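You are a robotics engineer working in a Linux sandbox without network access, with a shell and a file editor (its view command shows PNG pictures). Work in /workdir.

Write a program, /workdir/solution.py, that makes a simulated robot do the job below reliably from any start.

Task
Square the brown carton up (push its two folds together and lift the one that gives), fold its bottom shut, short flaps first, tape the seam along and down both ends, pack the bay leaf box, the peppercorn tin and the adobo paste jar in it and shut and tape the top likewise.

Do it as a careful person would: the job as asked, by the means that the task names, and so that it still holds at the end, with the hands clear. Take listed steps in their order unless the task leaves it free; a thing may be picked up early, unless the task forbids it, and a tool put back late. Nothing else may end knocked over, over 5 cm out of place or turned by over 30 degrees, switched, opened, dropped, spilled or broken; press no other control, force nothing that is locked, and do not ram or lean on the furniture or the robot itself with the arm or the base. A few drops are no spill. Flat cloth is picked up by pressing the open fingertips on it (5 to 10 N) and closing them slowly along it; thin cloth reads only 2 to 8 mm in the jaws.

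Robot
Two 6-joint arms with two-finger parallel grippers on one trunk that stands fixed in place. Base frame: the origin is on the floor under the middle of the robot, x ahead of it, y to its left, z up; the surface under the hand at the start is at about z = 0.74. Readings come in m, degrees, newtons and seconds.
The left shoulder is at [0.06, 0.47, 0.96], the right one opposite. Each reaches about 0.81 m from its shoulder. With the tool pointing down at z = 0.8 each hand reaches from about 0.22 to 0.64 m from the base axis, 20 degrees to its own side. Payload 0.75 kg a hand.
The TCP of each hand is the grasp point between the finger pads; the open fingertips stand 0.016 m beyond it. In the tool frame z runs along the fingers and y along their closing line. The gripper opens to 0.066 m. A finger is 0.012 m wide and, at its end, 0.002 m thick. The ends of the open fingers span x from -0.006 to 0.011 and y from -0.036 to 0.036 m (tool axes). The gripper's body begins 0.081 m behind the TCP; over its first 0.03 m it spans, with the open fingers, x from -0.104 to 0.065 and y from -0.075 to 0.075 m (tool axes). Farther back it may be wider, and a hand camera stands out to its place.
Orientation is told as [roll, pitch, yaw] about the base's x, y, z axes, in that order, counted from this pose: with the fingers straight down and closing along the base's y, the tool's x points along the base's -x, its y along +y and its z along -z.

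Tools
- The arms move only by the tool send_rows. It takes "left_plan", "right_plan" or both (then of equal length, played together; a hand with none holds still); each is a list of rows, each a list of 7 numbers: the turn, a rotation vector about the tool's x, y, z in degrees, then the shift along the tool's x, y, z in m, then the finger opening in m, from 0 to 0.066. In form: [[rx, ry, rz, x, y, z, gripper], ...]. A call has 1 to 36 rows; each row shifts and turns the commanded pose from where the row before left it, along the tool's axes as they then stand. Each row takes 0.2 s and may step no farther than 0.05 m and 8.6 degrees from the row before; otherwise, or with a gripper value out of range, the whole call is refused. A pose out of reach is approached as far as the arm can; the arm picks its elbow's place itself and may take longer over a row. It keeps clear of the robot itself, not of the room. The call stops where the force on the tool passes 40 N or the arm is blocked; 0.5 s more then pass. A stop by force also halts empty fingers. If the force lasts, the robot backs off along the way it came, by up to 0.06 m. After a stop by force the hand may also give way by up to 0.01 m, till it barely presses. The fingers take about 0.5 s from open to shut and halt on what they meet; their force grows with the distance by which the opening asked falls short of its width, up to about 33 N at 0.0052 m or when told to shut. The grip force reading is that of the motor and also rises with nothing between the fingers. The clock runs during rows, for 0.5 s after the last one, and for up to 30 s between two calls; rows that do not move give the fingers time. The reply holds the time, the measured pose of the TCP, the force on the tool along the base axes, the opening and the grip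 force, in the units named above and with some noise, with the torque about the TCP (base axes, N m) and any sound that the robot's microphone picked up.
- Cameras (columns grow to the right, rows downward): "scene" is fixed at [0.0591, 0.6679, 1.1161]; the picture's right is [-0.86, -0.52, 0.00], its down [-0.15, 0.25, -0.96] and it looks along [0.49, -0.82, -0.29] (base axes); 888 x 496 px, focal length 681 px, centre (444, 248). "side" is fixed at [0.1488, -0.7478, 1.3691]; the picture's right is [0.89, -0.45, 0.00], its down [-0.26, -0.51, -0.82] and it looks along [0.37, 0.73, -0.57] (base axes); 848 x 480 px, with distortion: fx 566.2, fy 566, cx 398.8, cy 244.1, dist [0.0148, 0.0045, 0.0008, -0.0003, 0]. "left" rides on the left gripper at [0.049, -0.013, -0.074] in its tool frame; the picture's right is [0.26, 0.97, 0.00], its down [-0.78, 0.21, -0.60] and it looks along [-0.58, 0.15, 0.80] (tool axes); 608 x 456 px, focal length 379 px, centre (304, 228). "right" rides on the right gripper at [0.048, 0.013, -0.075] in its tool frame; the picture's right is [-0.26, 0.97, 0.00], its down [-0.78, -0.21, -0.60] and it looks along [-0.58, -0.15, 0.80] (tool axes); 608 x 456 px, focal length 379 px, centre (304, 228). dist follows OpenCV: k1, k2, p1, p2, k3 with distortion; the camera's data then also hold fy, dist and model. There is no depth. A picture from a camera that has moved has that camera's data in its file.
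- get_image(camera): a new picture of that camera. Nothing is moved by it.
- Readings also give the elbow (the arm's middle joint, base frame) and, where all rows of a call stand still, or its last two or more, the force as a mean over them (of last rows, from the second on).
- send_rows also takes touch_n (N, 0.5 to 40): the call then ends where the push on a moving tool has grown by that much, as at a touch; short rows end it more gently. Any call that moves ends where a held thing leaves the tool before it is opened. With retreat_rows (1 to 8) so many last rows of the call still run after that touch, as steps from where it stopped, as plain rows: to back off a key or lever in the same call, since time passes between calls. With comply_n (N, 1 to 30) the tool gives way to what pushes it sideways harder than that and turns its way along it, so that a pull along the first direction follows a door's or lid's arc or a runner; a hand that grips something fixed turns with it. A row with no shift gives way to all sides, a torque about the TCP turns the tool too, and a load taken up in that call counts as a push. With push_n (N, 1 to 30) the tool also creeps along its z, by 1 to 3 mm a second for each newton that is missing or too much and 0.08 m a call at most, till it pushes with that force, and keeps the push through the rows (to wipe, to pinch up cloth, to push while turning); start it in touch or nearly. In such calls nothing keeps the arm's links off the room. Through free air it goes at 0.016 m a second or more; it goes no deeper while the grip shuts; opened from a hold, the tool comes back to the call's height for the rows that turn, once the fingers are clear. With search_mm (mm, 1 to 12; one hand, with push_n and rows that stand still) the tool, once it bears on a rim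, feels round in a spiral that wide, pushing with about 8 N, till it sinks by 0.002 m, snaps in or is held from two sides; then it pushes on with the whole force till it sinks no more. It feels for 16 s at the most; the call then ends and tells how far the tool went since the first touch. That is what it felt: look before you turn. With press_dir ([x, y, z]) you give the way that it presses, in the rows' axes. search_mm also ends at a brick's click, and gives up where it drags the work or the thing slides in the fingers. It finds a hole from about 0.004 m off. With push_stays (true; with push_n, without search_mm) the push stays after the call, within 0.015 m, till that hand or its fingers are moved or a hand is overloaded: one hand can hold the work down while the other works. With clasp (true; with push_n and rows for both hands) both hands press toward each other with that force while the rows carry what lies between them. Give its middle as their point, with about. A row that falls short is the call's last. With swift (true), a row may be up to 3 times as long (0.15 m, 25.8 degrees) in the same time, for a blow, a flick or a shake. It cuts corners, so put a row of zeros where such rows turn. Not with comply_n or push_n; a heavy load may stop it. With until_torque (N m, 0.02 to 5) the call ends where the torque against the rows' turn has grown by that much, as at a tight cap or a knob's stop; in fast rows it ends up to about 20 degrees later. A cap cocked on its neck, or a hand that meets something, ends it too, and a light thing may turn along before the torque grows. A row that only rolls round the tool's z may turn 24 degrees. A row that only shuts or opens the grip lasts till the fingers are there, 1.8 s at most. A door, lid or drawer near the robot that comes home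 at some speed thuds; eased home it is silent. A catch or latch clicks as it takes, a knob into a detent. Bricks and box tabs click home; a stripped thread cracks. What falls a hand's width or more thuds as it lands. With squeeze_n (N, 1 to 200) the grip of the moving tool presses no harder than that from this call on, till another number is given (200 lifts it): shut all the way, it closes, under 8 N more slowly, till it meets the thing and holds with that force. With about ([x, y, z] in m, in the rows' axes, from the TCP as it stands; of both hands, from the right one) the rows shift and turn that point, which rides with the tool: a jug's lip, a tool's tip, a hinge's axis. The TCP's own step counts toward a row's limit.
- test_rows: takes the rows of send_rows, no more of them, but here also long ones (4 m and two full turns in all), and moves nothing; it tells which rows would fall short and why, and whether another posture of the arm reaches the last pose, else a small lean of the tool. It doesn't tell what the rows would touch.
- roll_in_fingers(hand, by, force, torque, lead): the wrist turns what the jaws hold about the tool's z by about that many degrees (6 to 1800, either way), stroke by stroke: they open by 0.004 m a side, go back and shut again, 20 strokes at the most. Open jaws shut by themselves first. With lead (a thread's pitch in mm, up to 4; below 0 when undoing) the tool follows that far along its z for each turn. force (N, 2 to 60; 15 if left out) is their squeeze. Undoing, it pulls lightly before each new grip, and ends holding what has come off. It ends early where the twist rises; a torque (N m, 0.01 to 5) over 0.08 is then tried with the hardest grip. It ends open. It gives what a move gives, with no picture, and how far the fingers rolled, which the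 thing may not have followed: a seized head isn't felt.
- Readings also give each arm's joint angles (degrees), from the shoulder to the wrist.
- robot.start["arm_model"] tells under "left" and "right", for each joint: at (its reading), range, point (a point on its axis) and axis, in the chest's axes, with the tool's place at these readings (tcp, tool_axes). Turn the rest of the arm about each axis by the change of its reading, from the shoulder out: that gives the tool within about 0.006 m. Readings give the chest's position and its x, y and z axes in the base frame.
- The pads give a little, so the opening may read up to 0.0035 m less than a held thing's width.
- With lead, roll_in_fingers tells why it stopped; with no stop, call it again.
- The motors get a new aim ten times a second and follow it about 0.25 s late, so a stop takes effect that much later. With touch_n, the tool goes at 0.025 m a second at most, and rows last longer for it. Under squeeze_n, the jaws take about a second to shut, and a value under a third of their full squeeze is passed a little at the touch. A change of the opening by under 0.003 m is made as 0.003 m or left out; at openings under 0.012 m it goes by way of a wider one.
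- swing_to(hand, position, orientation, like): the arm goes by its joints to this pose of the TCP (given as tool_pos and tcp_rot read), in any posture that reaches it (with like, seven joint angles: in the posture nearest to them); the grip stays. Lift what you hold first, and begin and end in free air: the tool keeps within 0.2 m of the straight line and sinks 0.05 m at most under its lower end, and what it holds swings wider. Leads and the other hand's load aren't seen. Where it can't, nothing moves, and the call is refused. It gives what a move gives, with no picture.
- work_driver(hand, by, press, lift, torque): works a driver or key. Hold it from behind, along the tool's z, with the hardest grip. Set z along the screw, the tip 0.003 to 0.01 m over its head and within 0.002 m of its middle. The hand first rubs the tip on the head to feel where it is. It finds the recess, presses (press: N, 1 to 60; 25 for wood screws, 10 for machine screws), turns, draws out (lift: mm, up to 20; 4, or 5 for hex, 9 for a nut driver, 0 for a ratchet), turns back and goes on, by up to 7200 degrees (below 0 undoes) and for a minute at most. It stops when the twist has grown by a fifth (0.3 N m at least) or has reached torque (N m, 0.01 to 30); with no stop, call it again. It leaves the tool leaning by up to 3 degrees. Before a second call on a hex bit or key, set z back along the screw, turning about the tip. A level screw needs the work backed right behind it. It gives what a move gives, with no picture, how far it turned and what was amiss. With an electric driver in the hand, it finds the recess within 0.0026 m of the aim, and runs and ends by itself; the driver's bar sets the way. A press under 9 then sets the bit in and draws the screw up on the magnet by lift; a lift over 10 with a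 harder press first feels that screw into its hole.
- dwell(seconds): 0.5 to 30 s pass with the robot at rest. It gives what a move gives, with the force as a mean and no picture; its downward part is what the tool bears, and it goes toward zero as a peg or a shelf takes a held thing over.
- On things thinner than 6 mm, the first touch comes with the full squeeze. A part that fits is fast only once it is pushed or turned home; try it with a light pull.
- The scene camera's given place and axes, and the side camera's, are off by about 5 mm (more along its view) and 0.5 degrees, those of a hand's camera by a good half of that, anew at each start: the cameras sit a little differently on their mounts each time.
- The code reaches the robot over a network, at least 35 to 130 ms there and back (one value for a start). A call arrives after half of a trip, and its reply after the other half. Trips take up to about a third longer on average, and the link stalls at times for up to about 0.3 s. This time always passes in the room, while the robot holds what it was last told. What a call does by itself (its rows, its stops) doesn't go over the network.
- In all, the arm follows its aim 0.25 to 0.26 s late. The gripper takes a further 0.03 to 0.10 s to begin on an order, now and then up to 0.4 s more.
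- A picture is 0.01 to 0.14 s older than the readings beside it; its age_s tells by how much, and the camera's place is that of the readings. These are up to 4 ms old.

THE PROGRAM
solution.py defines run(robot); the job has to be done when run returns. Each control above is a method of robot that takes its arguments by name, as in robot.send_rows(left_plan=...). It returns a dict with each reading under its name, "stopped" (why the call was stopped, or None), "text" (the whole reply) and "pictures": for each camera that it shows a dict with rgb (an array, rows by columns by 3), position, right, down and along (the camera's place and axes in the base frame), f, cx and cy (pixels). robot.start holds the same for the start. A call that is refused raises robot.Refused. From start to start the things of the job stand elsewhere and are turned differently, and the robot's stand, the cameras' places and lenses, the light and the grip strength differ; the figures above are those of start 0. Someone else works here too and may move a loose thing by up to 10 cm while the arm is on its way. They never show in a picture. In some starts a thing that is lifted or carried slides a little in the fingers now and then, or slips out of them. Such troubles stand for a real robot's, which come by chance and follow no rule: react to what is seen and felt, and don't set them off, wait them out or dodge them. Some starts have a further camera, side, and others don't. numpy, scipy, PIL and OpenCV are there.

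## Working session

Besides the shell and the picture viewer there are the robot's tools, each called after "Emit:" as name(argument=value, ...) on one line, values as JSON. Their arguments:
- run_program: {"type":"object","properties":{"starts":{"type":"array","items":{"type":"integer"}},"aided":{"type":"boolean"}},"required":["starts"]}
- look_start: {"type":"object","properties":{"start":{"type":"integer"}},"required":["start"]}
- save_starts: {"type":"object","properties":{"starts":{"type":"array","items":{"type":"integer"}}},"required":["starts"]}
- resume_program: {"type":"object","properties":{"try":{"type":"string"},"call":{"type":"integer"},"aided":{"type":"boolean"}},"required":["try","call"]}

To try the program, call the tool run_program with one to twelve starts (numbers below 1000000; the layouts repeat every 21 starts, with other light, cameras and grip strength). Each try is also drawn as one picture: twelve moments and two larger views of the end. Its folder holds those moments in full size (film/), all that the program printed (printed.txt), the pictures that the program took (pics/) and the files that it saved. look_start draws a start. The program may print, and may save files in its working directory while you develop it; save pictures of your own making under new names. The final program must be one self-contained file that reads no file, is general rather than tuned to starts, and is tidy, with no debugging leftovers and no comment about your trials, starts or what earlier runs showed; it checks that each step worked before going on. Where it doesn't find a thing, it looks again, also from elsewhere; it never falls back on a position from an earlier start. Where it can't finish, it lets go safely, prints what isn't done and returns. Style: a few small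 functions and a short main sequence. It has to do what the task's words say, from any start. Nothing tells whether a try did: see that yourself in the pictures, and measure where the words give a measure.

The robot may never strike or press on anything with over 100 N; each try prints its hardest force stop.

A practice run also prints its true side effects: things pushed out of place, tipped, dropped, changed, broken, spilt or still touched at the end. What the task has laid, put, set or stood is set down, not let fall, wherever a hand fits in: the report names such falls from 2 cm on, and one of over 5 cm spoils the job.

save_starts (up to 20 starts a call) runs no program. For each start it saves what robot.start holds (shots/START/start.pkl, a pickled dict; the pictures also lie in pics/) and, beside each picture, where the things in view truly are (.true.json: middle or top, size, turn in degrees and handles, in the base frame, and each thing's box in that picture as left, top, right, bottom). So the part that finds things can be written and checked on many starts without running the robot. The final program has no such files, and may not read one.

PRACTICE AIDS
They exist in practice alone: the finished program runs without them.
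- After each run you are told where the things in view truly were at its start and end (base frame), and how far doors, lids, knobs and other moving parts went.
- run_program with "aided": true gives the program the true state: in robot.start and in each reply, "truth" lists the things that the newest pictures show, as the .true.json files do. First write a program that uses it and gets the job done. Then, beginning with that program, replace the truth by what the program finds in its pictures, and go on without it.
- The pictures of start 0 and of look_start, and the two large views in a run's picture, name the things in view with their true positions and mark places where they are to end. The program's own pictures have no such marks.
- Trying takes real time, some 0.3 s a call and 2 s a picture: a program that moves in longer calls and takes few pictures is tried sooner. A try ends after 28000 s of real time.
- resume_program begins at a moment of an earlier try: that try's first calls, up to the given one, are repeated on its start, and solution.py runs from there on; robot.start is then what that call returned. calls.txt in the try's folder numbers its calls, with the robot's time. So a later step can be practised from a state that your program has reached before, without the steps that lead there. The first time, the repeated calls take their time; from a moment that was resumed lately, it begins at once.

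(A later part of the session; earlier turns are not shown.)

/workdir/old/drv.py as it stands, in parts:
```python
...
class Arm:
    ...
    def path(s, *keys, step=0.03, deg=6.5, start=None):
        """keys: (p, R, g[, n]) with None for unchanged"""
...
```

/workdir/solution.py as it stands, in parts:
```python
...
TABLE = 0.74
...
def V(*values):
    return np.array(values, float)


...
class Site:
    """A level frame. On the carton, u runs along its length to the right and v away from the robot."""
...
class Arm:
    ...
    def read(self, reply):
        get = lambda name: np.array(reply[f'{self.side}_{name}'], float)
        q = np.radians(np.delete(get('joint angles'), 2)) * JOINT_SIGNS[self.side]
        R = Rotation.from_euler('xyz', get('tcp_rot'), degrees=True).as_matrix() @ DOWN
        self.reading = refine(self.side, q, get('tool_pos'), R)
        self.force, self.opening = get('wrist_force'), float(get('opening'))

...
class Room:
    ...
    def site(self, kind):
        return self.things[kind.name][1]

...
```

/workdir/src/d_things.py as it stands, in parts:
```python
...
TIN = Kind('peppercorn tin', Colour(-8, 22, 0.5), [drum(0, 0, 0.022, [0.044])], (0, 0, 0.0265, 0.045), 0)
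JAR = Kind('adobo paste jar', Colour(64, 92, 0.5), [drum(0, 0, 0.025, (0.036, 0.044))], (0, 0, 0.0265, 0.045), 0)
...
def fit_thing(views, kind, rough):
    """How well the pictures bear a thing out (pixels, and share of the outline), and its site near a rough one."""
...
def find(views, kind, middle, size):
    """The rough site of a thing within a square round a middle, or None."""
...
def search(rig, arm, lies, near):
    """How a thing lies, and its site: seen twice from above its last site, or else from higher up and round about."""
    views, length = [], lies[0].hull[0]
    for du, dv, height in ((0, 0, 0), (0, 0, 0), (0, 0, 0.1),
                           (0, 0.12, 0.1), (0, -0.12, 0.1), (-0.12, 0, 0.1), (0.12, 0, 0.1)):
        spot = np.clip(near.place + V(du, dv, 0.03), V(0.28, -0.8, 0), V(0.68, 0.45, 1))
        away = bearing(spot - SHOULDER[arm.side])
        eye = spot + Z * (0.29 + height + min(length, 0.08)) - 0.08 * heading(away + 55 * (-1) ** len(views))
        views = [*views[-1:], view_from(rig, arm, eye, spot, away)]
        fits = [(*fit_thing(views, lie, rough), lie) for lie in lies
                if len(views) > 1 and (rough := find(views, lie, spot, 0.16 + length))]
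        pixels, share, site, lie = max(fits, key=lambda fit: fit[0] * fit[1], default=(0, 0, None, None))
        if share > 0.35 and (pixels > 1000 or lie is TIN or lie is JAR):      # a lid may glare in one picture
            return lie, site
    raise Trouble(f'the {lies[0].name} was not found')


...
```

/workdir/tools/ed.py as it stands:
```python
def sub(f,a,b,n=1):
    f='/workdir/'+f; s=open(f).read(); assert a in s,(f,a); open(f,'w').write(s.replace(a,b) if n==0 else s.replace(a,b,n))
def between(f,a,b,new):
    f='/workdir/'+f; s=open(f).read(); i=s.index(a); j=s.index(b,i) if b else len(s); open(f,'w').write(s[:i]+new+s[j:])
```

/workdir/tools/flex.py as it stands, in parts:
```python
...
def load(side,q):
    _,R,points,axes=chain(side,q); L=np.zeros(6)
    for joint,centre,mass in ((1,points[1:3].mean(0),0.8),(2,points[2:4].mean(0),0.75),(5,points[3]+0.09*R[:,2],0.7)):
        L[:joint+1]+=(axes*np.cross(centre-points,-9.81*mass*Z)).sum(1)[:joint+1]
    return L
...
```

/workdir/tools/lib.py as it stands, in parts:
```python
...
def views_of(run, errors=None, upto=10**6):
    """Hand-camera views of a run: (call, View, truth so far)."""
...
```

```bash
cd /workdir && python3 - <<'EOF'
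import pickle
o=pickle.load(open('/tmp/g0.pkl','rb'))+pickle.load(open('/tmp/g1.pkl','rb'))
for e in o:
    b=max(e[4],key=lambda f:f[0]*f[1])
    if not(b[1]>0.35 and b[0]>500): print(e[:3],'%.2f'%e[3],[(int(a),round(float(b),2),round(float(c),3)) for a,b,c in e[4]])
EOF
cat src/i_pack.py
```

```text
('085_start469', 41, 'ado') 0.07 [(-1647, 0.08, 0.097), (-2080, 0.35, 0.007), (-1314, 0.36, 0.006)]
('085_start469', 418, 'ado') 0.08 [(-3358, 0.44, 0.005), (-2081, 0.06, 0.012), (-821, 0.43, 0.006)]
('085_start470', 45, 'pep') 0.09 [(-122, 0.45, 0.003), (452, 0.6, 0.003), (-12, 0.0, 0.016)]
('085_start476', 45, 'pep') 0.08 [(-2007, 0.52, 0.005), (-1983, 0.08, 0.029), (84, 0.7, 0.007)]
('089_start490', 41, 'ado') 0.07 [(-2533, 0.55, 0.003), (-1404, 0.54, 0.003), (-1055, 0.62, 0.004)]
('089_start490', 432, 'ado') 0.07 [(-2758, 0.51, 0.003), (-1919, 0.46, 0.002), (-757, 0.62, 0.004)]
('089_start505', 452, 'pep') 0.10 [(381, 0.68, 0.004), (359, 0.62, 0.004), (-17, 0.05, 0.209)]
('096_start522', 45, 'pep') 0.08 [(-1457, 0.6, 0.003), (307, 0.62, 0.004), (-12, 0.05, 0.173)]
('096_start525', 472, 'ado') 0.08 [(-34, 0.35, 0.057), (127, 0.64, 0.001), (-13, 0.0, 0.056)]
('096_start532', 41, 'ado') 0.08 [(-710, 0.25, 0.096), (-1921, 0.08, 0.01), (-1072, 0.38, 0.004)]
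('096_start532', 425, 'ado') 0.07 [(-1010, 0.23, 0.098), (-1946, 0.06, 0.011), (-1130, 0.44, 0.005)]
('088_start480', 45, 'pep') 0.08 [(-843, 0.68, 0.005), (432, 0.79, 0.005), (-15, 0.05, 0.175)]
('088_start483', 41, 'ado') 0.08 [(-44, 0.2, 0.049), (-52, 0.67, 0.012), (-44, 0.2, 0.049)]
('088_start483', 457, 'ado') 0.08 [(-81, 0.1, 0.057), (-562, 0.49, 0.009), (-42, 0.25, 0.057)]
('088_start492', 33, 'pep') 0.12 [(-40, 0.2, 0.24), (174, 0.55, 0.015), (495, 0.6, 0.002)]
('095_start511', 41, 'ado') 0.08 [(-1094, 0.57, 0.003), (-913, 0.52, 0.002), (-48, 0.73, 0.005)]
('095_start520', 43, 'ado') 0.10 [(-59, 0.35, 0.031), (-39, 0.25, 0.21), (-35, 0.2, 0.031)]
('095_start521', 471, 'pep') 0.12 [(-2, 0.0, 0.222), (176, 0.5, 0.026), (-18, 0.1, 0.22)]
('095_start521', 473, 'pep') 0.11 [(-477, 0.56, 0.024), (-22, 0.15, 0.221), (-436, 0.6, 0.024)]
('095_start534', 33, 'pep') 0.12 [(-59, 0.15, 0.242), (213, 0.55, 0.017), (425, 0.6, 0.0)]
('095_start534', 45, 'pep') 0.12 [(372, 0.4, 0.021), (-1, 0.0, 0.213), (375, 0.5, 0.021)]


# ---------------------------------------------------------------- packing

# The fingers tilt along the thing's azimuth and grip it off its middle by along; lean and veer help them to reach.
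Grasp = namedtuple('Grasp', 'side azimuth tilt along lean veer', defaults=(0, 0))
PACKING_TILT = 27
LIFT = {'left': 0.08, 'right': 0.2}              # the right hand has to pass over the carton
SLOTS = {BAY.name: (-1, 1), TIN.name: (1, 1), JAR.name: (1, -1)}      # corners of the carton


def grasping(kind, item, grasp, grip=OPEN):
    way = heading(grasp.azimuth)
    axes = turn(way, grasp.lean) @ pointing(grasp.azimuth + grasp.veer, grasp.tilt)
    return item.at(0, 0, kind.hull[3] - 0.009) + way * grasp.along, axes, grip, NONE


def grasp_cost(room, kind, item, grasp):
    pose = grasping(kind, item, grasp)
    stages = pose, raised(pose, LIFT[grasp.side])
    if any(inverse(grasp.side, *stage[:2]) is None for stage in stages):
        return 1000.0
    return float(max(room.strain(grasp.side, stage, (kind, TRAY), 0.013) for stage in stages))


def tilted(kind, azimuth, more):
    """A grasp that will do for packing."""
    return Grasp('right', azimuth, PACKING_TILT + more, 0.02 * (kind is BAY))


def packing_grasp(room, kind, item):
    """The cost of the best grasp with which the right hand can put a thing into the carton, and that grasp."""
    radial = bearing(item.place - SHOULDER['right'])
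    azimuths = (item.yaw, item.yaw + 180) if kind.period else radial + np.arange(-60, 61, 15)
    grasps = [tilted(kind, azimuth, more) for azimuth in azimuths for more in (0, 7, 14)]
    unease = lambda grasp: 1 - cosd(grasp.azimuth - radial) + over(grasp.tilt, PACKING_TILT, 7)
    return min((grasp_cost(room, kind, item, grasp) + unease(grasp), grasp) for grasp in grasps)


def fetching_grasp(room, kind, item):
    """Likewise for any grasp of either hand that will do to bring the thing nearer."""
    grasps = []
    for side, tilt, lean in itertools.product(SHOULDER, (5, 20, 30, 40, 48), (0, -7, 7, -14, 14, -20, 20)):
        if kind.period:
            ways = itertools.product((item.yaw, item.yaw + 180), (0, -0.025, 0.025), (0, -12, 12))
        else:
            ways = [(bearing(item.place - SHOULDER[side]) + turned, 0, 0) for turned in range(-90, 91, 15)]
        grasps += [Grasp(side, azimuth, tilt, along, lean, veer) for azimuth, along, veer in ways]
    twist = lambda grasp: 0.3 * (1 - cosd(grasp.azimuth - bearing(item.place - SHOULDER[grasp.side])))
    unease = lambda grasp: np.sum((V(*grasp[2:]) / V(45, 0.03, 10, 10)) ** 2) + twist(grasp)
    return min((grasp_cost(room, kind, item, grasp) + unease(grasp), grasp) for grasp in grasps)


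def halfway(room, kind, grasp):
    """The best free spot for the right hand to take a thing over: its cost, its site and the grasp to set it down."""
    tray, best = room.site(TRAY), (np.inf, None, None)
    for x, y, yaw in itertools.product(np.arange(room.front + 0.04, room.back - 0.03, 0.015),
                                       np.arange(-0.01, 0.19, 0.015), (35, 55, 75, 95)):
        item = Site(V(x, y, TABLE), yaw)
        foot = item.points(rim_points(kind))
        on_tray = np.all(np.abs((foot - tray.place) @ tray.axes)[:, :2] < V(0.069, 0.114))
        cost = over(-room.gap(foot, (kind, TRAY) if on_tray else (kind,)), -0.018, 0.005) + ((y - 0.07) / 0.1) ** 2
        if cost < min(best[0], 8):
            cost += min(grasp_cost(room, kind, item, tilted(kind, yaw, more)) + more / 7 for more in (0, 7))
            for azimuth in (yaw, yaw - 180) if kind.period else (yaw - 40, yaw - 130):
                way = Grasp(grasp.side, azimuth, grasp.tilt, grasp.along)
                best = min(best, (cost + grasp_cost(room, kind, item, way), item, way), key=lambda choice: choice[0])
    return best


def route(room, kind):
    """The cost of packing a thing, its first grasp, and the spot and grasp to set it down with if it needs a second."""
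    direct = *packing_grasp(room, kind, room.site(kind)), None
    if direct[0] < 3:
        return direct
    cost, grasp = fetching_grasp(room, kind, room.site(kind))
    further, *relay = halfway(room, kind, grasp)
    return direct if direct[0] < 3 + cost + further else (3 + cost + further, grasp, relay)


def check_held(arm, kind):
    if not (0.03 if kind is BAY else 0.042) < arm.opening < 0.058:
        raise Trouble(f'the {kind.name} is not in the fingers')


def close_on(rig, arm, kind, item, grasp):
    """Comes down on a thing, looking twice on the way, and shuts the fingers; returns its site."""
    send(rig, arm, raised(grasping(kind, item, grasp), LIFT[arm.side]))
    item = hover_over(rig, arm, kind, item, raised(grasping(kind, item, grasp), 0.06))
    pose = grasping(kind, item, grasp)
    wide = (pose[0] + heading(grasp.azimuth - 90) * 0.032 * sind(grasp.lean), *pose[1:])   # room for the lower finger
    hover_over(rig, arm, kind, item, raised(wide, 0.03))
    rig.settle(arm)
    lower_round(rig, arm, raised(wide, 0.018), raised(pose, 0.016), pose)
    rig.one(arm, [(*pose[:2], 0, NONE)] * 6, squeeze_n=9 if kind is BAY else 16)
    show('gripped', kind)
    return item


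def lift_up(rig, arm, kind):
    """Lifts what is gripped; the hand's camera tells whether it has stayed as it was in the fingers."""
    check_held(arm, kind)
    before = rig.look(arm).marks(kind.colour)
    heights = 0.003, 0.008, 0.016, 0.03, LIFT[arm.side]
    rig.one(arm, arm.line(*[raised(arm.pose, height) for height in heights], step=0.018))
    show('lifted', kind)
    check_held(arm, kind)
    after = rig.look(arm).marks(kind.colour)
    say('      kept', kind.name, (before > 0.5).sum(), '%.2f' % np.mean(after[before > 0.5] < -0.5))
    if ((before > 0.5) & (after < -0.5)).sum() > 0.3 * (before > 0.5).sum():
        raise Trouble(f'the {kind.name} has slid in the fingers')


def release(rig, arm):
    clear = in_reach(arm.side, raised((*arm.goal, OPEN), LIFT[arm.side]))
    rig.one(arm, arm.line(*[(None, None, OPEN)] * 4, clear, step=0.015))


def turn_in_place(rig, arm, kind, item, grasp):
    """A leaning grasp is too weak to lift with, so it only turns the thing till that runs along the fingers."""
    fingers = arm.goal[1][:, 2]
    straight = Grasp(arm.side, bearing(fingers), math.degrees(math.acos(-fingers[2])), grasp.along)
    item = Site(item.place - 0.012 * heading(straight.azimuth), straight.azimuth)
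    rig.one(arm, arm.line(in_reach(arm.side, grasping(kind, item, straight, 0)), step=0.004))
    show('turned', kind)
    release(rig, arm)
    return item


def ferry(rig, arm, pose):
    """Carries a thing to a pose: level and straight if the joints can follow, else higher up, as a swing dips."""
    joints = [inverse(arm.side, p, R) for p, R, _, _ in [arm.pose, *arm.line(pose, step=0.025)]]
    if any(q is None for q in joints) or np.abs(np.diff(joints, axis=0)).max() > 0.3:
        say('    SWING', arm.side)
        rig.one(arm, arm.line(in_reach(arm.side, raised(arm.pose, 0.07)), step=0.02))
        send(rig, arm, in_reach(arm.side, raised(pose, 0.07)))
    rig.one(arm, arm.line(pose, step=0.025))


def put_down(rig, arm, kind, item, grasp):
    pose = grasping(kind, item, grasp, 0)
    ferry(rig, arm, raised(pose, LIFT[arm.side]))
    rig.one(arm, arm.line(raised(pose, 0.02), step=0.02))
    rig.settle(arm)
    rig.one(arm, arm.line(raised(pose, -0.002), step=0.005))
    show('put', kind)
    check_held(arm, kind)
    release(rig, arm)
    show('let go', kind)


def in_carton(kind, box, u, v, z, lean=0):
    """The pose that holds a thing so far toward its corner and so high; on the near side it is steeper, to reach."""
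    end, side = SLOTS[kind.name]
    tilt = PACKING_TILT - 13 * (side < 0 and z > 0.15)
    axes = turn(box.v, -end * lean) @ box.axes @ pointing(90 * side, tilt)
    return box.at(end * u, side * v, kind.hull[3] - 0.005 + z), axes


def put_in(rig, kind, box):
    """Lowers a thing between the open flaps and lets go of it in its corner; the hand always leaves as it came."""
    arm = rig.right
    way = [in_carton(kind, box, *stage) for stage in
           ((0, 0.018, 0.205), (0, 0.018, 0.155), (0, 0.041, 0.135), (0, 0.042, 0.06), (0.04, 0.042, 0.025, 9))]
    way_back = [in_carton(kind, box, 0.04, 0.042, 0.04, 9), *way[-2::-1]]
    ferry(rig, arm, (*way[0], 0))
    rig.settle(arm)
    try:
        rig.move(right=arm.line(*way[1:], step=0.012))
        rig.settle(arm)
        show('in', kind)
        rig.move(right=arm.line(in_carton(kind, box, 0.04, 0.042, 0.007, 9), step=0.005))
        show('floor', kind)
        check_held(arm, kind)
        rig.move(right=arm.line(*[(None, None, 0.062)] * 3))
    finally:
        rig.move(right=arm.line(*[pose for pose in way_back if pose[0][2] > arm.at[0][2]], step=0.012))
    show('packed', kind)


def toppling(side, lie, site, tilt, angle, gap=0):
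    """The shut fingertips on the left face of a thing on edge, when it has tipped by an angle to its right."""
    _, half, _, height = lie.hull
    point = site.at(0, -half) + site.axes @ turn(X, angle) @ V(0, 2 * half + 0.003 + gap, height - 0.012)
    return with_tip(point, pointing(bearing(site.place - SHOULDER[side]), tilt), 0)


def topple(rig, room, lie, site):
    """Pushes a thing that stands on edge over: onto its underside, unless there is no room on that side."""
    length, half, _, height = lie.hull
    last, alone = bearing((height, 2 * half)) + 12, [room.things[lie.name][0]]

    def cost(choice):
        arm, way, tilt = choice
        poses = [toppling(arm.side, lie, way, tilt, *stage) for stage in ((0, 0.025), (last, 0))]
        landing = way.points(block((-length, length), (-half - height - 0.02, 0), [0.02]))
        return (sum(room.strain(arm.side, pose, alone) for pose in poses) + room.crowding(landing, alone)
                + over(room.front + 0.03, landing[:, 0].mean(), 0.005)
                + 10 * (way is not site and lie.period > 180) + tilt / 15)
    arm, site, tilt = min(itertools.product(rig.arms, [site, site.moved(yaw=180)], (15, 30, 45)), key=cost)
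    start = toppling(arm.side, lie, site, tilt, 0, 0.025)
    park(rig, rig.left if arm is rig.right else rig.right)
    send(rig, arm, in_reach(arm.side, raised(start, 0.12)))
    rig.one(arm, arm.line(raised(start, 0.025)))
    rig.settle(arm)
    lower_round(rig, arm, start)
    arc = [toppling(arm.side, lie, site, tilt, angle) for angle in np.linspace(0, last, 9)]
    rig.one(arm, arm.line(*arc, step=0.005))
    rig.one(arm, arm.line(in_reach(arm.side, raised(arm.pose, 0.12))))


def find_lying(rig, room, arm, kind):
    """The site of a thing that may have fallen; it is first laid as it should lie."""
    lies = LIES.get(kind.name, [kind])
    for _ in range(7):
        before = room.site(kind)
        lie, site = search(rig, arm, lies, before)
        if not room.note(kind, site).near(before, 0.05, 1000):      # it is seen better from right above
            continue
        if lie is GUN_UPSIDE_DOWN:
            room.note(kind, turn_gun_over(rig, site, room.parking))
        elif lie.hull == kind.hull:
            return site
        else:
            topple(rig, room, lie, site)
    raise Trouble(f'the {kind.name} could not be laid flat')
```

```bash
cd /workdir && python3 - <<'EOF'
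import sys; sys.path.insert(0,'tools')
from ed import *
sub('src/d_things.py','''    views, length = [], lies[0].hull[0]
''','''    views, length, has_lid = [], lies[0].hull[0], lies[0] is TIN or lies[0] is JAR
''')
sub('src/d_things.py','''        fits = [(*fit_thing(views, lie, rough), lie) for lie in lies
                if len(views) > 1 and (rough := find(views, lie, spot, 0.16 + length))]
''','''        choices = [views, views[:1], views[1:]] if has_lid else [views]       # a lid may glare in one picture
        fits = [(*fit_thing(some, lie, rough), lie) for lie in lies for some in choices
                if len(views) > 1 and (rough := find(some, lie, spot, 0.16 + length))]
''')
sub('src/d_things.py','''        if share > 0.35 and (pixels > 1000 or lie is TIN or lie is JAR):      # a lid may glare in one picture
''','''        if share > 0.35 and pixels > (300 if has_lid else 1000):
''')
EOF
cat > /tmp/t.py <<'EOF'
exec(open('/workdir/tools/lib.py').read())
vs=views_of('096_start524')
for c in (452,462,472):
    pair=iter([v for k,v,_ in vs if k in (c,c+2)])
    view_from=lambda *a: next(pair)
    class A: side='right'
    t=time.time(); lie,site=search(None,A,[TIN],Site(V(0.33,0.065,TABLE),0)); print(lie.name,site.place,time.time()-t)
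EOF
python3 /tmp/t.py; python3 tools/clean.py /workdir/solution.py; md5sum solution.py; wc -l solution.py; awk 'length>120' solution.py | head; grep -nE "show\(|say\(|told\(|open\(|pickle|truth" solution.py | head; cp solution.py old/final_v2.py; rm -rf old/src_v2; cp -r src old/src_v2; diff old/final_v1.py old/final_v2.py | grep -c '^[<>]'
```

```text
peppercorn tin [0.3308 0.0668 0.74  ] 0.38738274574279785
peppercorn tin [0.3312 0.0667 0.74  ] 0.37268590927124023
peppercorn tin [0.3313 0.0667 0.74  ] 0.37645602226257324
2222 lines; 0 over 120
223672a371e2d79e9dc2847d31f24f21  solution.py
2222 solution.py
1046:def spring_open(rig, flat):
1071:        first, setting = 16, spring_open(rig, flat)
79
```

Emit:
run_program(starts=[531,535,536,537,539,541,542,543,544,545,546,547])

```text
start 531: the program ran to its end; ended at 1395 s after 775 calls; force stops 0; side effects: none; picture: runs/097_start531/film.png
truly, at the start (base frame, m): brown carton middle [0.397, -0.098, 0.742], turned -81.0 degrees; bay leaf box middle [0.381, 0.252, 0.762], turned 76.0 degrees; brown carton inside top [0.353, -0.105, 0.818], turned -81.0 degrees; peppercorn tin middle [0.457, 0.227, 0.764], turned 72.0 degrees; adobo paste jar middle [0.533, 0.201, 0.764], turned 72.0 degrees; pink tray middle [0.457, 0.227, 0.747], turned 72.0 degrees; brown carton left bottom flap middle [0.308, -0.077, 0.748], turned to 0.0 degrees (shut 90.0, open 0.0); brown carton front bottom flap middle [0.31, -0.112, 0.742], turned to 0.0 degrees (shut 90.0, open 0.0); brown carton left wall middle [0.392, -0.063, 0.748], turned to 2.0 degrees (shut 90.0, open 0.0); brown carton back bottom flap middle [0.334, -0.26, 0.751], turned to 0.0 degrees (shut 90.0, open 0.0); brown carton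 back wall middle [0.422, -0.245, 0.751], turned to 178.0 degrees (shut 90.0, open 0.0); brown carton left top flap middle [0.476, -0.049, 0.748], turned to 0.0 degrees (shut 90.0, open 0.0); brown carton front top flap middle [0.485, -0.083, 0.742], turned to 0.0 degrees (shut 90.0, open 0.0); brown carton back top flap middle [0.509, -0.231, 0.751], turned to 0.0 degrees (shut 90.0, open 0.0); brown carton right top flap middle [0.511, -0.266, 0.744], turned to -0.0 degrees (shut 90.0, open 0.0); leaflet middle [0.68, -0.208, 0.873], turned -92.0 degrees
truly, at the end (base frame, m): brown carton middle [0.492, -0.192, 0.792], turned -101.0 degrees; bay leaf box middle [0.381, -0.217, 0.765], turned -9.0 degrees; brown carton inside top [0.417, -0.178, 0.748], turned -101.0 degrees; peppercorn tin middle [0.377, -0.127, 0.768], turned -110.0 degrees; adobo paste jar middle [0.47, -0.144, 0.768], turned 65.0 degrees; brown carton left top flap middle [0.431, -0.105, 0.839], turned to 90.0 degrees (shut 90.0, open 0.0); brown carton right top flap middle [0.403, -0.25, 0.839], turned to 90.0 degrees (shut 90.0, open 0.0); red tape gun middle [0.429, -0.504, 0.769], turned 0.0 degrees; brown carton back top flap middle [0.379, -0.171, 0.843], turned to 90.3 degrees (shut 90.0, open 0.0); brown carton right wall middle [0.396, -0.288, 0.792], turned to 89.7 degrees (shut 90.0, open 0.0); brown carton front top flap middle [0.455, -0.185, 0.843], turned to 90.3 degrees (shut 90.0, open 0.0); brown carton left wall middle [0.438, -0.068, 0.792], turned to 89.7 degrees (shut 90.0, open 0.0); brown carton back wall middle [0.341, -0.164, 0.792], turned to 90.3 degrees (shut 90.0, open 0.0); brown carton left bottom flap middle [0.431, -0.105, 0.745], turned to 89.7 degrees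 (shut 90.0, open 0.0); brown carton back bottom flap middle [0.379, -0.171, 0.742], turned to 90.0 degrees (shut 90.0, open 0.0); brown carton front bottom flap middle [0.455, -0.185, 0.742], turned to 90.0 degrees (shut 90.0, open 0.0)
truly, parts that move: brown carton left bottom flap turns from 90 (shut) to 0 (open) degrees: 0 at the start, 0 to 120 on the way, 89.7 at the end; brown carton front bottom flap turns from 90 (shut) to 0 (open) degrees: 0 at the start, 0 to 90.6 on the way, 90 at the end; brown carton left wall turns from 90 (shut) to 0 (open) degrees: 2 at the start, 2 to 135 on the way, 89.7 at the end; brown carton back bottom flap turns from 90 (shut) to 0 (open) degrees: 0 at the start, 0 to 90.3 on the way, 90 at the end; brown carton back wall turns from 90 (shut) to 0 (open) degrees: 178 at the start, 45 to 178 on the way, 90.3 at the end; brown carton left top flap turns from 90 (shut) to 0 (open) degrees: 0 at the start, 0 to 115.4 on the way, 90 at the end; brown carton front top flap turns from 90 (shut) to 0 (open) degrees: 0 at the start, -2.9 to 90.3 on the way, 90.3 at the end; brown carton back top flap turns from 90 (shut) to 0 (open) degrees: 0 at the start, -0.5 to 90.3 on the way, 90.3 at the end
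The carton is packed, and taped below and above.

start 535: the program ran to its end; ended at 1427 s after 764 calls; force stops 0; side effects: none; picture: runs/097_start535/film.png
truly, at the start (base frame, m): brown carton middle [0.423, -0.038, 0.742], turned -91.0 degrees; bay leaf box middle [0.579, 0.196, 0.762], turned -166.0 degrees; brown carton inside top [0.379, -0.037, 0.818], turned -91.0 degrees; peppercorn tin middle [0.565, 0.274, 0.764], turned -170.0 degrees; adobo paste jar middle [0.55, 0.353, 0.764], turned -170.0 degrees; brown carton front bottom flap middle [0.335, -0.037, 0.742], turned to 0.0 degrees (shut 90.0, open 0.0); brown carton back bottom flap middle [0.332, -0.186, 0.751], turned to 0.0 degrees (shut 90.0, open 0.0); brown carton left bottom flap middle [0.339, -0.001, 0.748], turned to 0.0 degrees (shut 90.0, open 0.0); brown carton back wall middle [0.421, -0.188, 0.751], turned to 178.0 degrees (shut 90.0, open 0.0); brown carton left wall middle [0.424, -0.003, 0.748], turned to 2.0 degrees (shut 90.0, open 0.0); brown carton right bottom flap middle [0.335, -0.222, 0.744], turned to -0.0 degrees (shut 90.0, open 0.0); brown carton right wall middle [0.42, -0.223, 0.744], turned to 2.0 degrees (shut 90.0, open 0.0); brown carton front top flap middle [0.512, -0.04, 0.742], turned to 0.0 degrees (shut 90.0, open 0.0); brown carton back top flap middle [0.51, -0.189, 0.751], turned to 0.0 degrees (shut 90.0, open 0.0); brown carton left top flap middle [0.509, -0.004, 0.748], turned to 0.0 degrees (shut 90.0, open 0.0); brown carton right top flap middle [0.505, -0.224, 0.744], turned to -0.0 degrees (shut 90.0, open 0.0)
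truly, at the end (base frame, m): brown carton middle [0.481, -0.194, 0.792], turned -100.0 degrees; bay leaf box middle [0.369, -0.22, 0.765], turned -10.0 degrees; brown carton inside top [0.406, -0.181, 0.748], turned -100.0 degrees; peppercorn tin middle [0.366, -0.131, 0.768], turned -29.0 degrees; adobo paste jar middle [0.455, -0.145, 0.768], turned 127.0 degrees; brown carton right top flap middle [0.393, -0.254, 0.839], turned to 90.0 degrees (shut 90.0, open 0.0); brown carton right wall middle [0.386, -0.292, 0.792], turned to 89.5 degrees (shut 90.0, open 0.0); brown carton left top flap middle [0.419, -0.109, 0.839], turned to 90.0 degrees (shut 90.0, open 0.0); red tape gun middle [0.457, -0.463, 0.769], turned -10.0 degrees; brown carton back top flap middle [0.368, -0.175, 0.843], turned to 90.3 degrees (shut 90.0, open 0.0); brown carton front top flap middle [0.444, -0.188, 0.843], turned to 90.3 degrees (shut 90.0, open 0.0); brown carton left wall middle [0.425, -0.071, 0.792], turned to 89.5 degrees (shut 90.0, open 0.0); brown carton back wall middle [0.33, -0.168, 0.792], turned to 90.5 degrees (shut 90.0, open 0.0); brown carton right bottom flap middle [0.393, -0.254, 0.745], turned to 89.7 degrees (shut 90.0, open 0.0); brown carton left bottom flap middle [0.419, -0.109, 0.745], turned to 89.7 degrees (shut 90.0, open 0.0); brown carton front bottom flap middle [0.444, -0.188, 0.742], turned to 90.0 degrees (shut 90.0, open 0.0)
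truly, parts that move: brown carton front bottom flap turns from 90 (shut) to 0 (open) degrees: 0 at the start, 0 to 90.3 on the way, 90 at the end; brown carton back bottom flap turns from 90 (shut) to 0 (open) degrees: 0 at the start, 0 to 90.3 on the way, 90 at the end; brown carton left bottom flap turns from 90 (shut) to 0 (open) degrees: 0 at the start, 0 to 123 on the way, 89.7 at the end; brown carton back wall turns from 90 (shut) to 0 (open) degrees: 178 at the start, 45 to 178 on the way, 90.5 at the end; brown carton left wall turns from 90 (shut) to 0 (open) degrees: 2 at the start, 2 to 135 on the way, 89.5 at the end; brown carton right bottom flap turns from 90 (shut) to 0 (open) degrees: -0 at the start, -0 to 115.1 on the way, 89.7 at the end; brown carton right wall turns from 90 (shut) to 0 (open) degrees: 2 at the start, 2 to 135 on the way, 89.5 at the end; brown carton front top flap turns from 90 (shut) to 0 (open) degrees: 0 at the start, -2.9 to 90.3 on the way, 90.3 at the end
The carton is packed, and taped below and above.

start 536: the program ran to its end; ended at 1431 s after 790 calls; force stops 0; side effects: none; picture: runs/097_start536/film.png
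truly, at the start (base frame, m): brown carton middle [0.478, -0.206, 0.742], turned -101.0 degrees; bay leaf box middle [0.469, 0.128, 0.762], turned 79.0 degrees; brown carton inside top [0.434, -0.197, 0.818], turned -101.0 degrees; peppercorn tin middle [0.546, 0.107, 0.764], turned 75.0 degrees; adobo paste jar middle [0.623, 0.086, 0.764], turned 75.0 degrees; brown carton back bottom flap middle [0.361, -0.335, 0.751], turned to 0.0 degrees (shut 90.0, open 0.0); brown carton back wall middle [0.448, -0.353, 0.751], turned to 178.0 degrees (shut 90.0, open 0.0); brown carton front bottom flap middle [0.391, -0.188, 0.742], turned to 0.0 degrees (shut 90.0, open 0.0); brown carton right bottom flap middle [0.358, -0.37, 0.744], turned to -0.0 degrees (shut 90.0, open 0.0); brown carton left bottom flap middle [0.402, -0.155, 0.748], turned to 0.0 degrees (shut 90.0, open 0.0); brown carton right wall middle [0.441, -0.387, 0.744], turned to 2.0 degrees (shut 90.0, open 0.0); brown carton left wall middle [0.485, -0.171, 0.748], turned to 2.0 degrees (shut 90.0, open 0.0); brown carton back top flap middle [0.535, -0.37, 0.751], turned to 0.0 degrees (shut 90.0, open 0.0); brown carton front top flap middle [0.565, -0.223, 0.742], turned to 0.0 degrees (shut 90.0, open 0.0); brown carton right top flap middle [0.525, -0.404, 0.744], turned to -0.0 degrees (shut 90.0, open 0.0); brown carton left top flap middle [0.568, -0.188, 0.748], turned to 0.0 degrees (shut 90.0, open 0.0)
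truly, at the end (base frame, m): brown carton middle [0.497, -0.19, 0.792], turned -99.0 degrees; bay leaf box middle [0.385, -0.22, 0.765], turned -9.0 degrees; brown carton inside top [0.421, -0.178, 0.748], turned -99.0 degrees; peppercorn tin middle [0.379, -0.13, 0.768], turned -146.0 degrees; adobo paste jar middle [0.466, -0.142, 0.768], turned 34.0 degrees; red tape gun middle [0.527, -0.656, 0.769], turned 16.0 degrees; brown carton left top flap middle [0.433, -0.106, 0.839], turned to 90.0 degrees (shut 90.0, open 0.0); brown carton back top flap middle [0.382, -0.174, 0.843], turned to 90.3 degrees (shut 90.0, open 0.0); brown carton front top flap middle [0.459, -0.184, 0.843], turned to 90.3 degrees (shut 90.0, open 0.0); brown carton left wall middle [0.439, -0.069, 0.792], turned to 89.1 degrees (shut 90.0, open 0.0); brown carton back wall middle [0.345, -0.168, 0.792], turned to 90.9 degrees (shut 90.0, open 0.0); brown carton right top flap middle [0.408, -0.252, 0.839], turned to 90.0 degrees (shut 90.0, open 0.0); brown carton left bottom flap middle [0.433, -0.106, 0.745], turned to 89.7 degrees (shut 90.0, open 0.0); brown carton back bottom flap middle [0.382, -0.174, 0.742], turned to 90.0 degrees (shut 90.0, open 0.0); brown carton right wall middle [0.403, -0.289, 0.792], turned to 89.1 degrees (shut 90.0, open 0.0); brown carton front bottom flap middle [0.459, -0.184, 0.742], turned to 90.0 degrees (shut 90.0, open 0.0)
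truly, parts that move: brown carton back bottom flap turns from 90 (shut) to 0 (open) degrees: 0 at the start, 0 to 90.3 on the way, 90 at the end; brown carton back wall turns from 90 (shut) to 0 (open) degrees: 178 at the start, 45 to 178 on the way, 90.9 at the end; brown carton front bottom flap turns from 90 (shut) to 0 (open) degrees: 0 at the start, 0 to 90.3 on the way, 90 at the end; brown carton right bottom flap turns from 90 (shut) to 0 (open) degrees: -0 at the start, -0 to 115.2 on the way, 89.7 at the end; brown carton left bottom flap turns from 90 (shut) to 0 (open) degrees: 0 at the start, 0 to 117.5 on the way, 89.7 at the end; brown carton right wall turns from 90 (shut) to 0 (open) degrees: 2 at the start, 2 to 135 on the way, 89.1 at the end; brown carton left wall turns from 90 (shut) to 0 (open) degrees: 2 at the start, 2 to 135 on the way, 89.1 at the end; brown carton back top flap turns from 90 (shut) to 0 (open) degrees: 0 at the start, -0.7 to 90.3 on the way, 90.3 at the end
Not sure to be right: the adobo paste jar is not seen in the carton

start 537: the program ran to its end; ended at 1468 s after 810 calls; force stops 0; side effects: none; picture: runs/097_start537/film.png
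truly, at the start (base frame, m): brown carton middle [0.495, -0.234, 0.742], turned -100.0 degrees; bay leaf box middle [0.56, 0.159, 0.762], turned -58.0 degrees; brown carton inside top [0.451, -0.227, 0.818], turned -100.0 degrees; peppercorn tin middle [0.489, 0.121, 0.764], turned -62.0 degrees; adobo paste jar middle [0.419, 0.083, 0.764], turned -62.0 degrees; brown carton back bottom flap middle [0.383, -0.367, 0.751], turned to 0.0 degrees (shut 90.0, open 0.0); brown carton front bottom flap middle [0.408, -0.22, 0.742], turned to 0.0 degrees (shut 90.0, open 0.0); brown carton left bottom flap middle [0.417, -0.186, 0.748], turned to 0.0 degrees (shut 90.0, open 0.0); brown carton right bottom flap middle [0.381, -0.403, 0.744], turned to -0.0 degrees (shut 90.0, open 0.0); brown carton back wall middle [0.47, -0.382, 0.751], turned to 178.0 degrees (shut 90.0, open 0.0); brown carton left wall middle [0.501, -0.2, 0.748], turned to 2.0 degrees (shut 90.0, open 0.0); pink tray middle [0.489, 0.121, 0.747], turned -62.0 degrees; brown carton right wall middle [0.464, -0.417, 0.744], turned to 2.0 degrees (shut 90.0, open 0.0); brown carton back top flap middle [0.558, -0.397, 0.751], turned to 0.0 degrees (shut 90.0, open 0.0); brown carton front top flap middle [0.583, -0.249, 0.742], turned to 0.0 degrees (shut 90.0, open 0.0); brown carton left top flap middle [0.585, -0.214, 0.748], turned to 0.0 degrees (shut 90.0, open 0.0)
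truly, at the end (base frame, m): brown carton middle [0.488, -0.189, 0.792], turned -98.0 degrees; bay leaf box middle [0.378, -0.224, 0.765], turned -8.0 degrees; brown carton inside top [0.412, -0.179, 0.748], turned -98.0 degrees; peppercorn tin middle [0.369, -0.135, 0.768], turned 60.0 degrees; adobo paste jar middle [0.449, -0.153, 0.767], turned -124.0 degrees; brown carton left top flap middle [0.422, -0.106, 0.839], turned to 90.0 degrees (shut 90.0, open 0.0); red tape gun middle [0.431, -0.615, 0.769], turned -5.0 degrees; brown carton back top flap middle [0.373, -0.174, 0.843], turned to 90.3 degrees (shut 90.0, open 0.0); brown carton front top flap middle [0.45, -0.184, 0.843], turned to 90.3 degrees (shut 90.0, open 0.0); brown carton left wall middle [0.427, -0.068, 0.792], turned to 89.7 degrees (shut 90.0, open 0.0); brown carton back wall middle [0.335, -0.169, 0.792], turned to 90.3 degrees (shut 90.0, open 0.0); brown carton right top flap middle [0.402, -0.252, 0.839], turned to 90.0 degrees (shut 90.0, open 0.0); brown carton right wall middle [0.397, -0.29, 0.792], turned to 89.7 degrees (shut 90.0, open 0.0); brown carton left bottom flap middle [0.422, -0.106, 0.745], turned to 89.7 degrees (shut 90.0, open 0.0); brown carton back bottom flap middle [0.373, -0.174, 0.742], turned to 90.0 degrees (shut 90.0, open 0.0); brown carton front bottom flap middle [0.45, -0.184, 0.742], turned to 90.0 degrees (shut 90.0, open 0.0)
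truly, parts that move: brown carton back bottom flap turns from 90 (shut) to 0 (open) degrees: 0 at the start, 0 to 90.3 on the way, 90 at the end; brown carton front bottom flap turns from 90 (shut) to 0 (open) degrees: 0 at the start, 0 to 90.3 on the way, 90 at the end; brown carton left bottom flap turns from 90 (shut) to 0 (open) degrees: 0 at the start, 0 to 116.4 on the way, 89.7 at the end; brown carton right bottom flap turns from 90 (shut) to 0 (open) degrees: -0 at the start, -0 to 112.9 on the way, 89.7 at the end; brown carton back wall turns from 90 (shut) to 0 (open) degrees: 178 at the start, 45 to 178 on the way, 90.3 at the end; brown carton left wall turns from 90 (shut) to 0 (open) degrees: 2 at the start, 2 to 135 on the way, 89.7 at the end; brown carton right wall turns from 90 (shut) to 0 (open) degrees: 2 at the start, 2 to 135 on the way, 89.7 at the end; brown carton back top flap turns from 90 (shut) to 0 (open) degrees: 0 at the start, -0.9 to 90.3 on the way, 90.3 at the end
The carton is packed, and taped below and above.

start 539: the program ran to its end; ended at 1378 s after 744 calls; force stops 0; side effects: none; picture: runs/097_start539/film.png
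truly, at the start (base frame, m): brown carton middle [0.414, -0.201, 0.742], turned -69.0 degrees; bay leaf box middle [0.304, 0.048, 0.762], turned 105.0 degrees; brown carton inside top [0.372, -0.217, 0.818], turned -69.0 degrees; peppercorn tin middle [0.382, 0.063, 0.764], turned 101.0 degrees; adobo paste jar middle [0.461, 0.078, 0.764], turned 101.0 degrees; pink tray middle [0.382, 0.063, 0.747], turned 101.0 degrees; brown carton back wall middle [0.468, -0.341, 0.751], turned to 178.0 degrees (shut 90.0, open 0.0); brown carton back bottom flap middle [0.385, -0.373, 0.751], turned to 0.0 degrees (shut 90.0, open 0.0); brown carton back top flap middle [0.551, -0.309, 0.751], turned to 0.0 degrees (shut 90.0, open 0.0); red tape gun middle [0.408, -0.549, 0.769], turned 16.0 degrees; brown carton front bottom flap middle [0.331, -0.233, 0.742], turned to 0.0 degrees (shut 90.0, open 0.0); brown carton left wall middle [0.401, -0.168, 0.748], turned to 2.0 degrees (shut 90.0, open 0.0); brown carton left top flap middle [0.48, -0.138, 0.748], turned to 0.0 degrees (shut 90.0, open 0.0); brown carton front top flap middle [0.497, -0.169, 0.742], turned to 0.0 degrees (shut 90.0, open 0.0); brown carton left bottom flap middle [0.322, -0.199, 0.748], turned to 0.0 degrees (shut 90.0, open 0.0); leaflet middle [0.723, -0.139, 0.873], turned -83.0 degrees
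truly, at the end (base frame, m): brown carton middle [0.487, -0.187, 0.792], turned -98.0 degrees; bay leaf box middle [0.375, -0.225, 0.765], turned 172.0 degrees; brown carton inside top [0.411, -0.177, 0.748], turned -98.0 degrees; peppercorn tin middle [0.368, -0.132, 0.768], turned -147.0 degrees; adobo paste jar middle [0.456, -0.141, 0.768], turned 93.0 degrees; red tape gun middle [0.406, -0.551, 0.769], turned 16.0 degrees; brown carton left top flap middle [0.421, -0.104, 0.839], turned to 90.0 degrees (shut 90.0, open 0.0); brown carton back top flap middle [0.372, -0.172, 0.843], turned to 90.3 degrees (shut 90.0, open 0.0); brown carton right top flap middle [0.401, -0.25, 0.839], turned to 90.0 degrees (shut 90.0, open 0.0); brown carton front top flap middle [0.449, -0.182, 0.843], turned to 90.3 degrees (shut 90.0, open 0.0); brown carton right wall middle [0.395, -0.288, 0.792], turned to 89.6 degrees (shut 90.0, open 0.0); brown carton left wall middle [0.426, -0.066, 0.792], turned to 89.6 degrees (shut 90.0, open 0.0); brown carton back wall middle [0.335, -0.167, 0.792], turned to 90.4 degrees (shut 90.0, open 0.0); pink tray middle [0.382, 0.063, 0.747], turned 101.0 degrees; brown carton left bottom flap middle [0.421, -0.104, 0.745], turned to 89.7 degrees (shut 90.0, open 0.0); brown carton back bottom flap middle [0.372, -0.172, 0.742], turned to 90.0 degrees (shut 90.0, open 0.0)
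truly, parts that move: brown carton back wall turns from 90 (shut) to 0 (open) degrees: 178 at the start, 45 to 178 on the way, 90.4 at the end; brown carton back bottom flap turns from 90 (shut) to 0 (open) degrees: 0 at the start, 0 to 90.3 on the way, 90 at the end; brown carton back top flap turns from 90 (shut) to 0 (open) degrees: 0 at the start, -0.4 to 90.3 on the way, 90.3 at the end; brown carton front bottom flap turns from 90 (shut) to 0 (open) degrees: 0 at the start, 0 to 90.3 on the way, 90 at the end; brown carton left wall turns from 90 (shut) to 0 (open) degrees: 2 at the start, 2 to 135 on the way, 89.6 at the end; brown carton left top flap turns from 90 (shut) to 0 (open) degrees: 0 at the start, 0 to 113.9 on the way, 90 at the end; brown carton front top flap turns from 90 (shut) to 0 (open) degrees: 0 at the start, -2.5 to 90.3 on the way, 90.3 at the end; brown carton left bottom flap turns from 90 (shut) to 0 (open) degrees: 0 at the start, 0 to 120 on the way, 89.7 at the end
The carton is packed, and taped below and above.

start 541: the program ran to its end; ended at 1468 s after 804 calls; force stops 0; side effects: none; picture: runs/097_start541/film.png
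truly, at the start (base frame, m): brown carton middle [0.332, -0.168, 0.742], turned -100.0 degrees; bay leaf box middle [0.492, 0.083, 0.762], turned -115.0 degrees; brown carton inside top [0.288, -0.16, 0.818], turned -100.0 degrees; peppercorn tin middle [0.422, 0.122, 0.764], turned -119.0 degrees; adobo paste jar middle [0.352, 0.161, 0.764], turned -119.0 degrees; pink tray middle [0.422, 0.122, 0.747], turned -119.0 degrees; brown carton left wall middle [0.338, -0.133, 0.748], turned to 2.0 degrees (shut 90.0, open 0.0); brown carton left top flap middle [0.421, -0.148, 0.748], turned to 0.0 degrees (shut 90.0, open 0.0); brown carton front top flap middle [0.419, -0.184, 0.742], turned to 0.0 degrees (shut 90.0, open 0.0); brown carton back wall middle [0.305, -0.316, 0.751], turned to 178.0 degrees (shut 90.0, open 0.0); brown carton back top flap middle [0.393, -0.331, 0.751], turned to 0.0 degrees (shut 90.0, open 0.0); brown carton left bottom flap middle [0.254, -0.118, 0.748], turned to 0.0 degrees (shut 90.0, open 0.0); brown carton front bottom flap middle [0.244, -0.152, 0.742], turned to 0.0 degrees (shut 90.0, open 0.0); brown carton right wall middle [0.299, -0.35, 0.744], turned to 2.0 degrees (shut 90.0, open 0.0); brown carton back bottom flap middle [0.218, -0.3, 0.751], turned to 0.0 degrees (shut 90.0, open 0.0); brown carton right top flap middle [0.383, -0.365, 0.744], turned to -0.0 degrees (shut 90.0, open 0.0)
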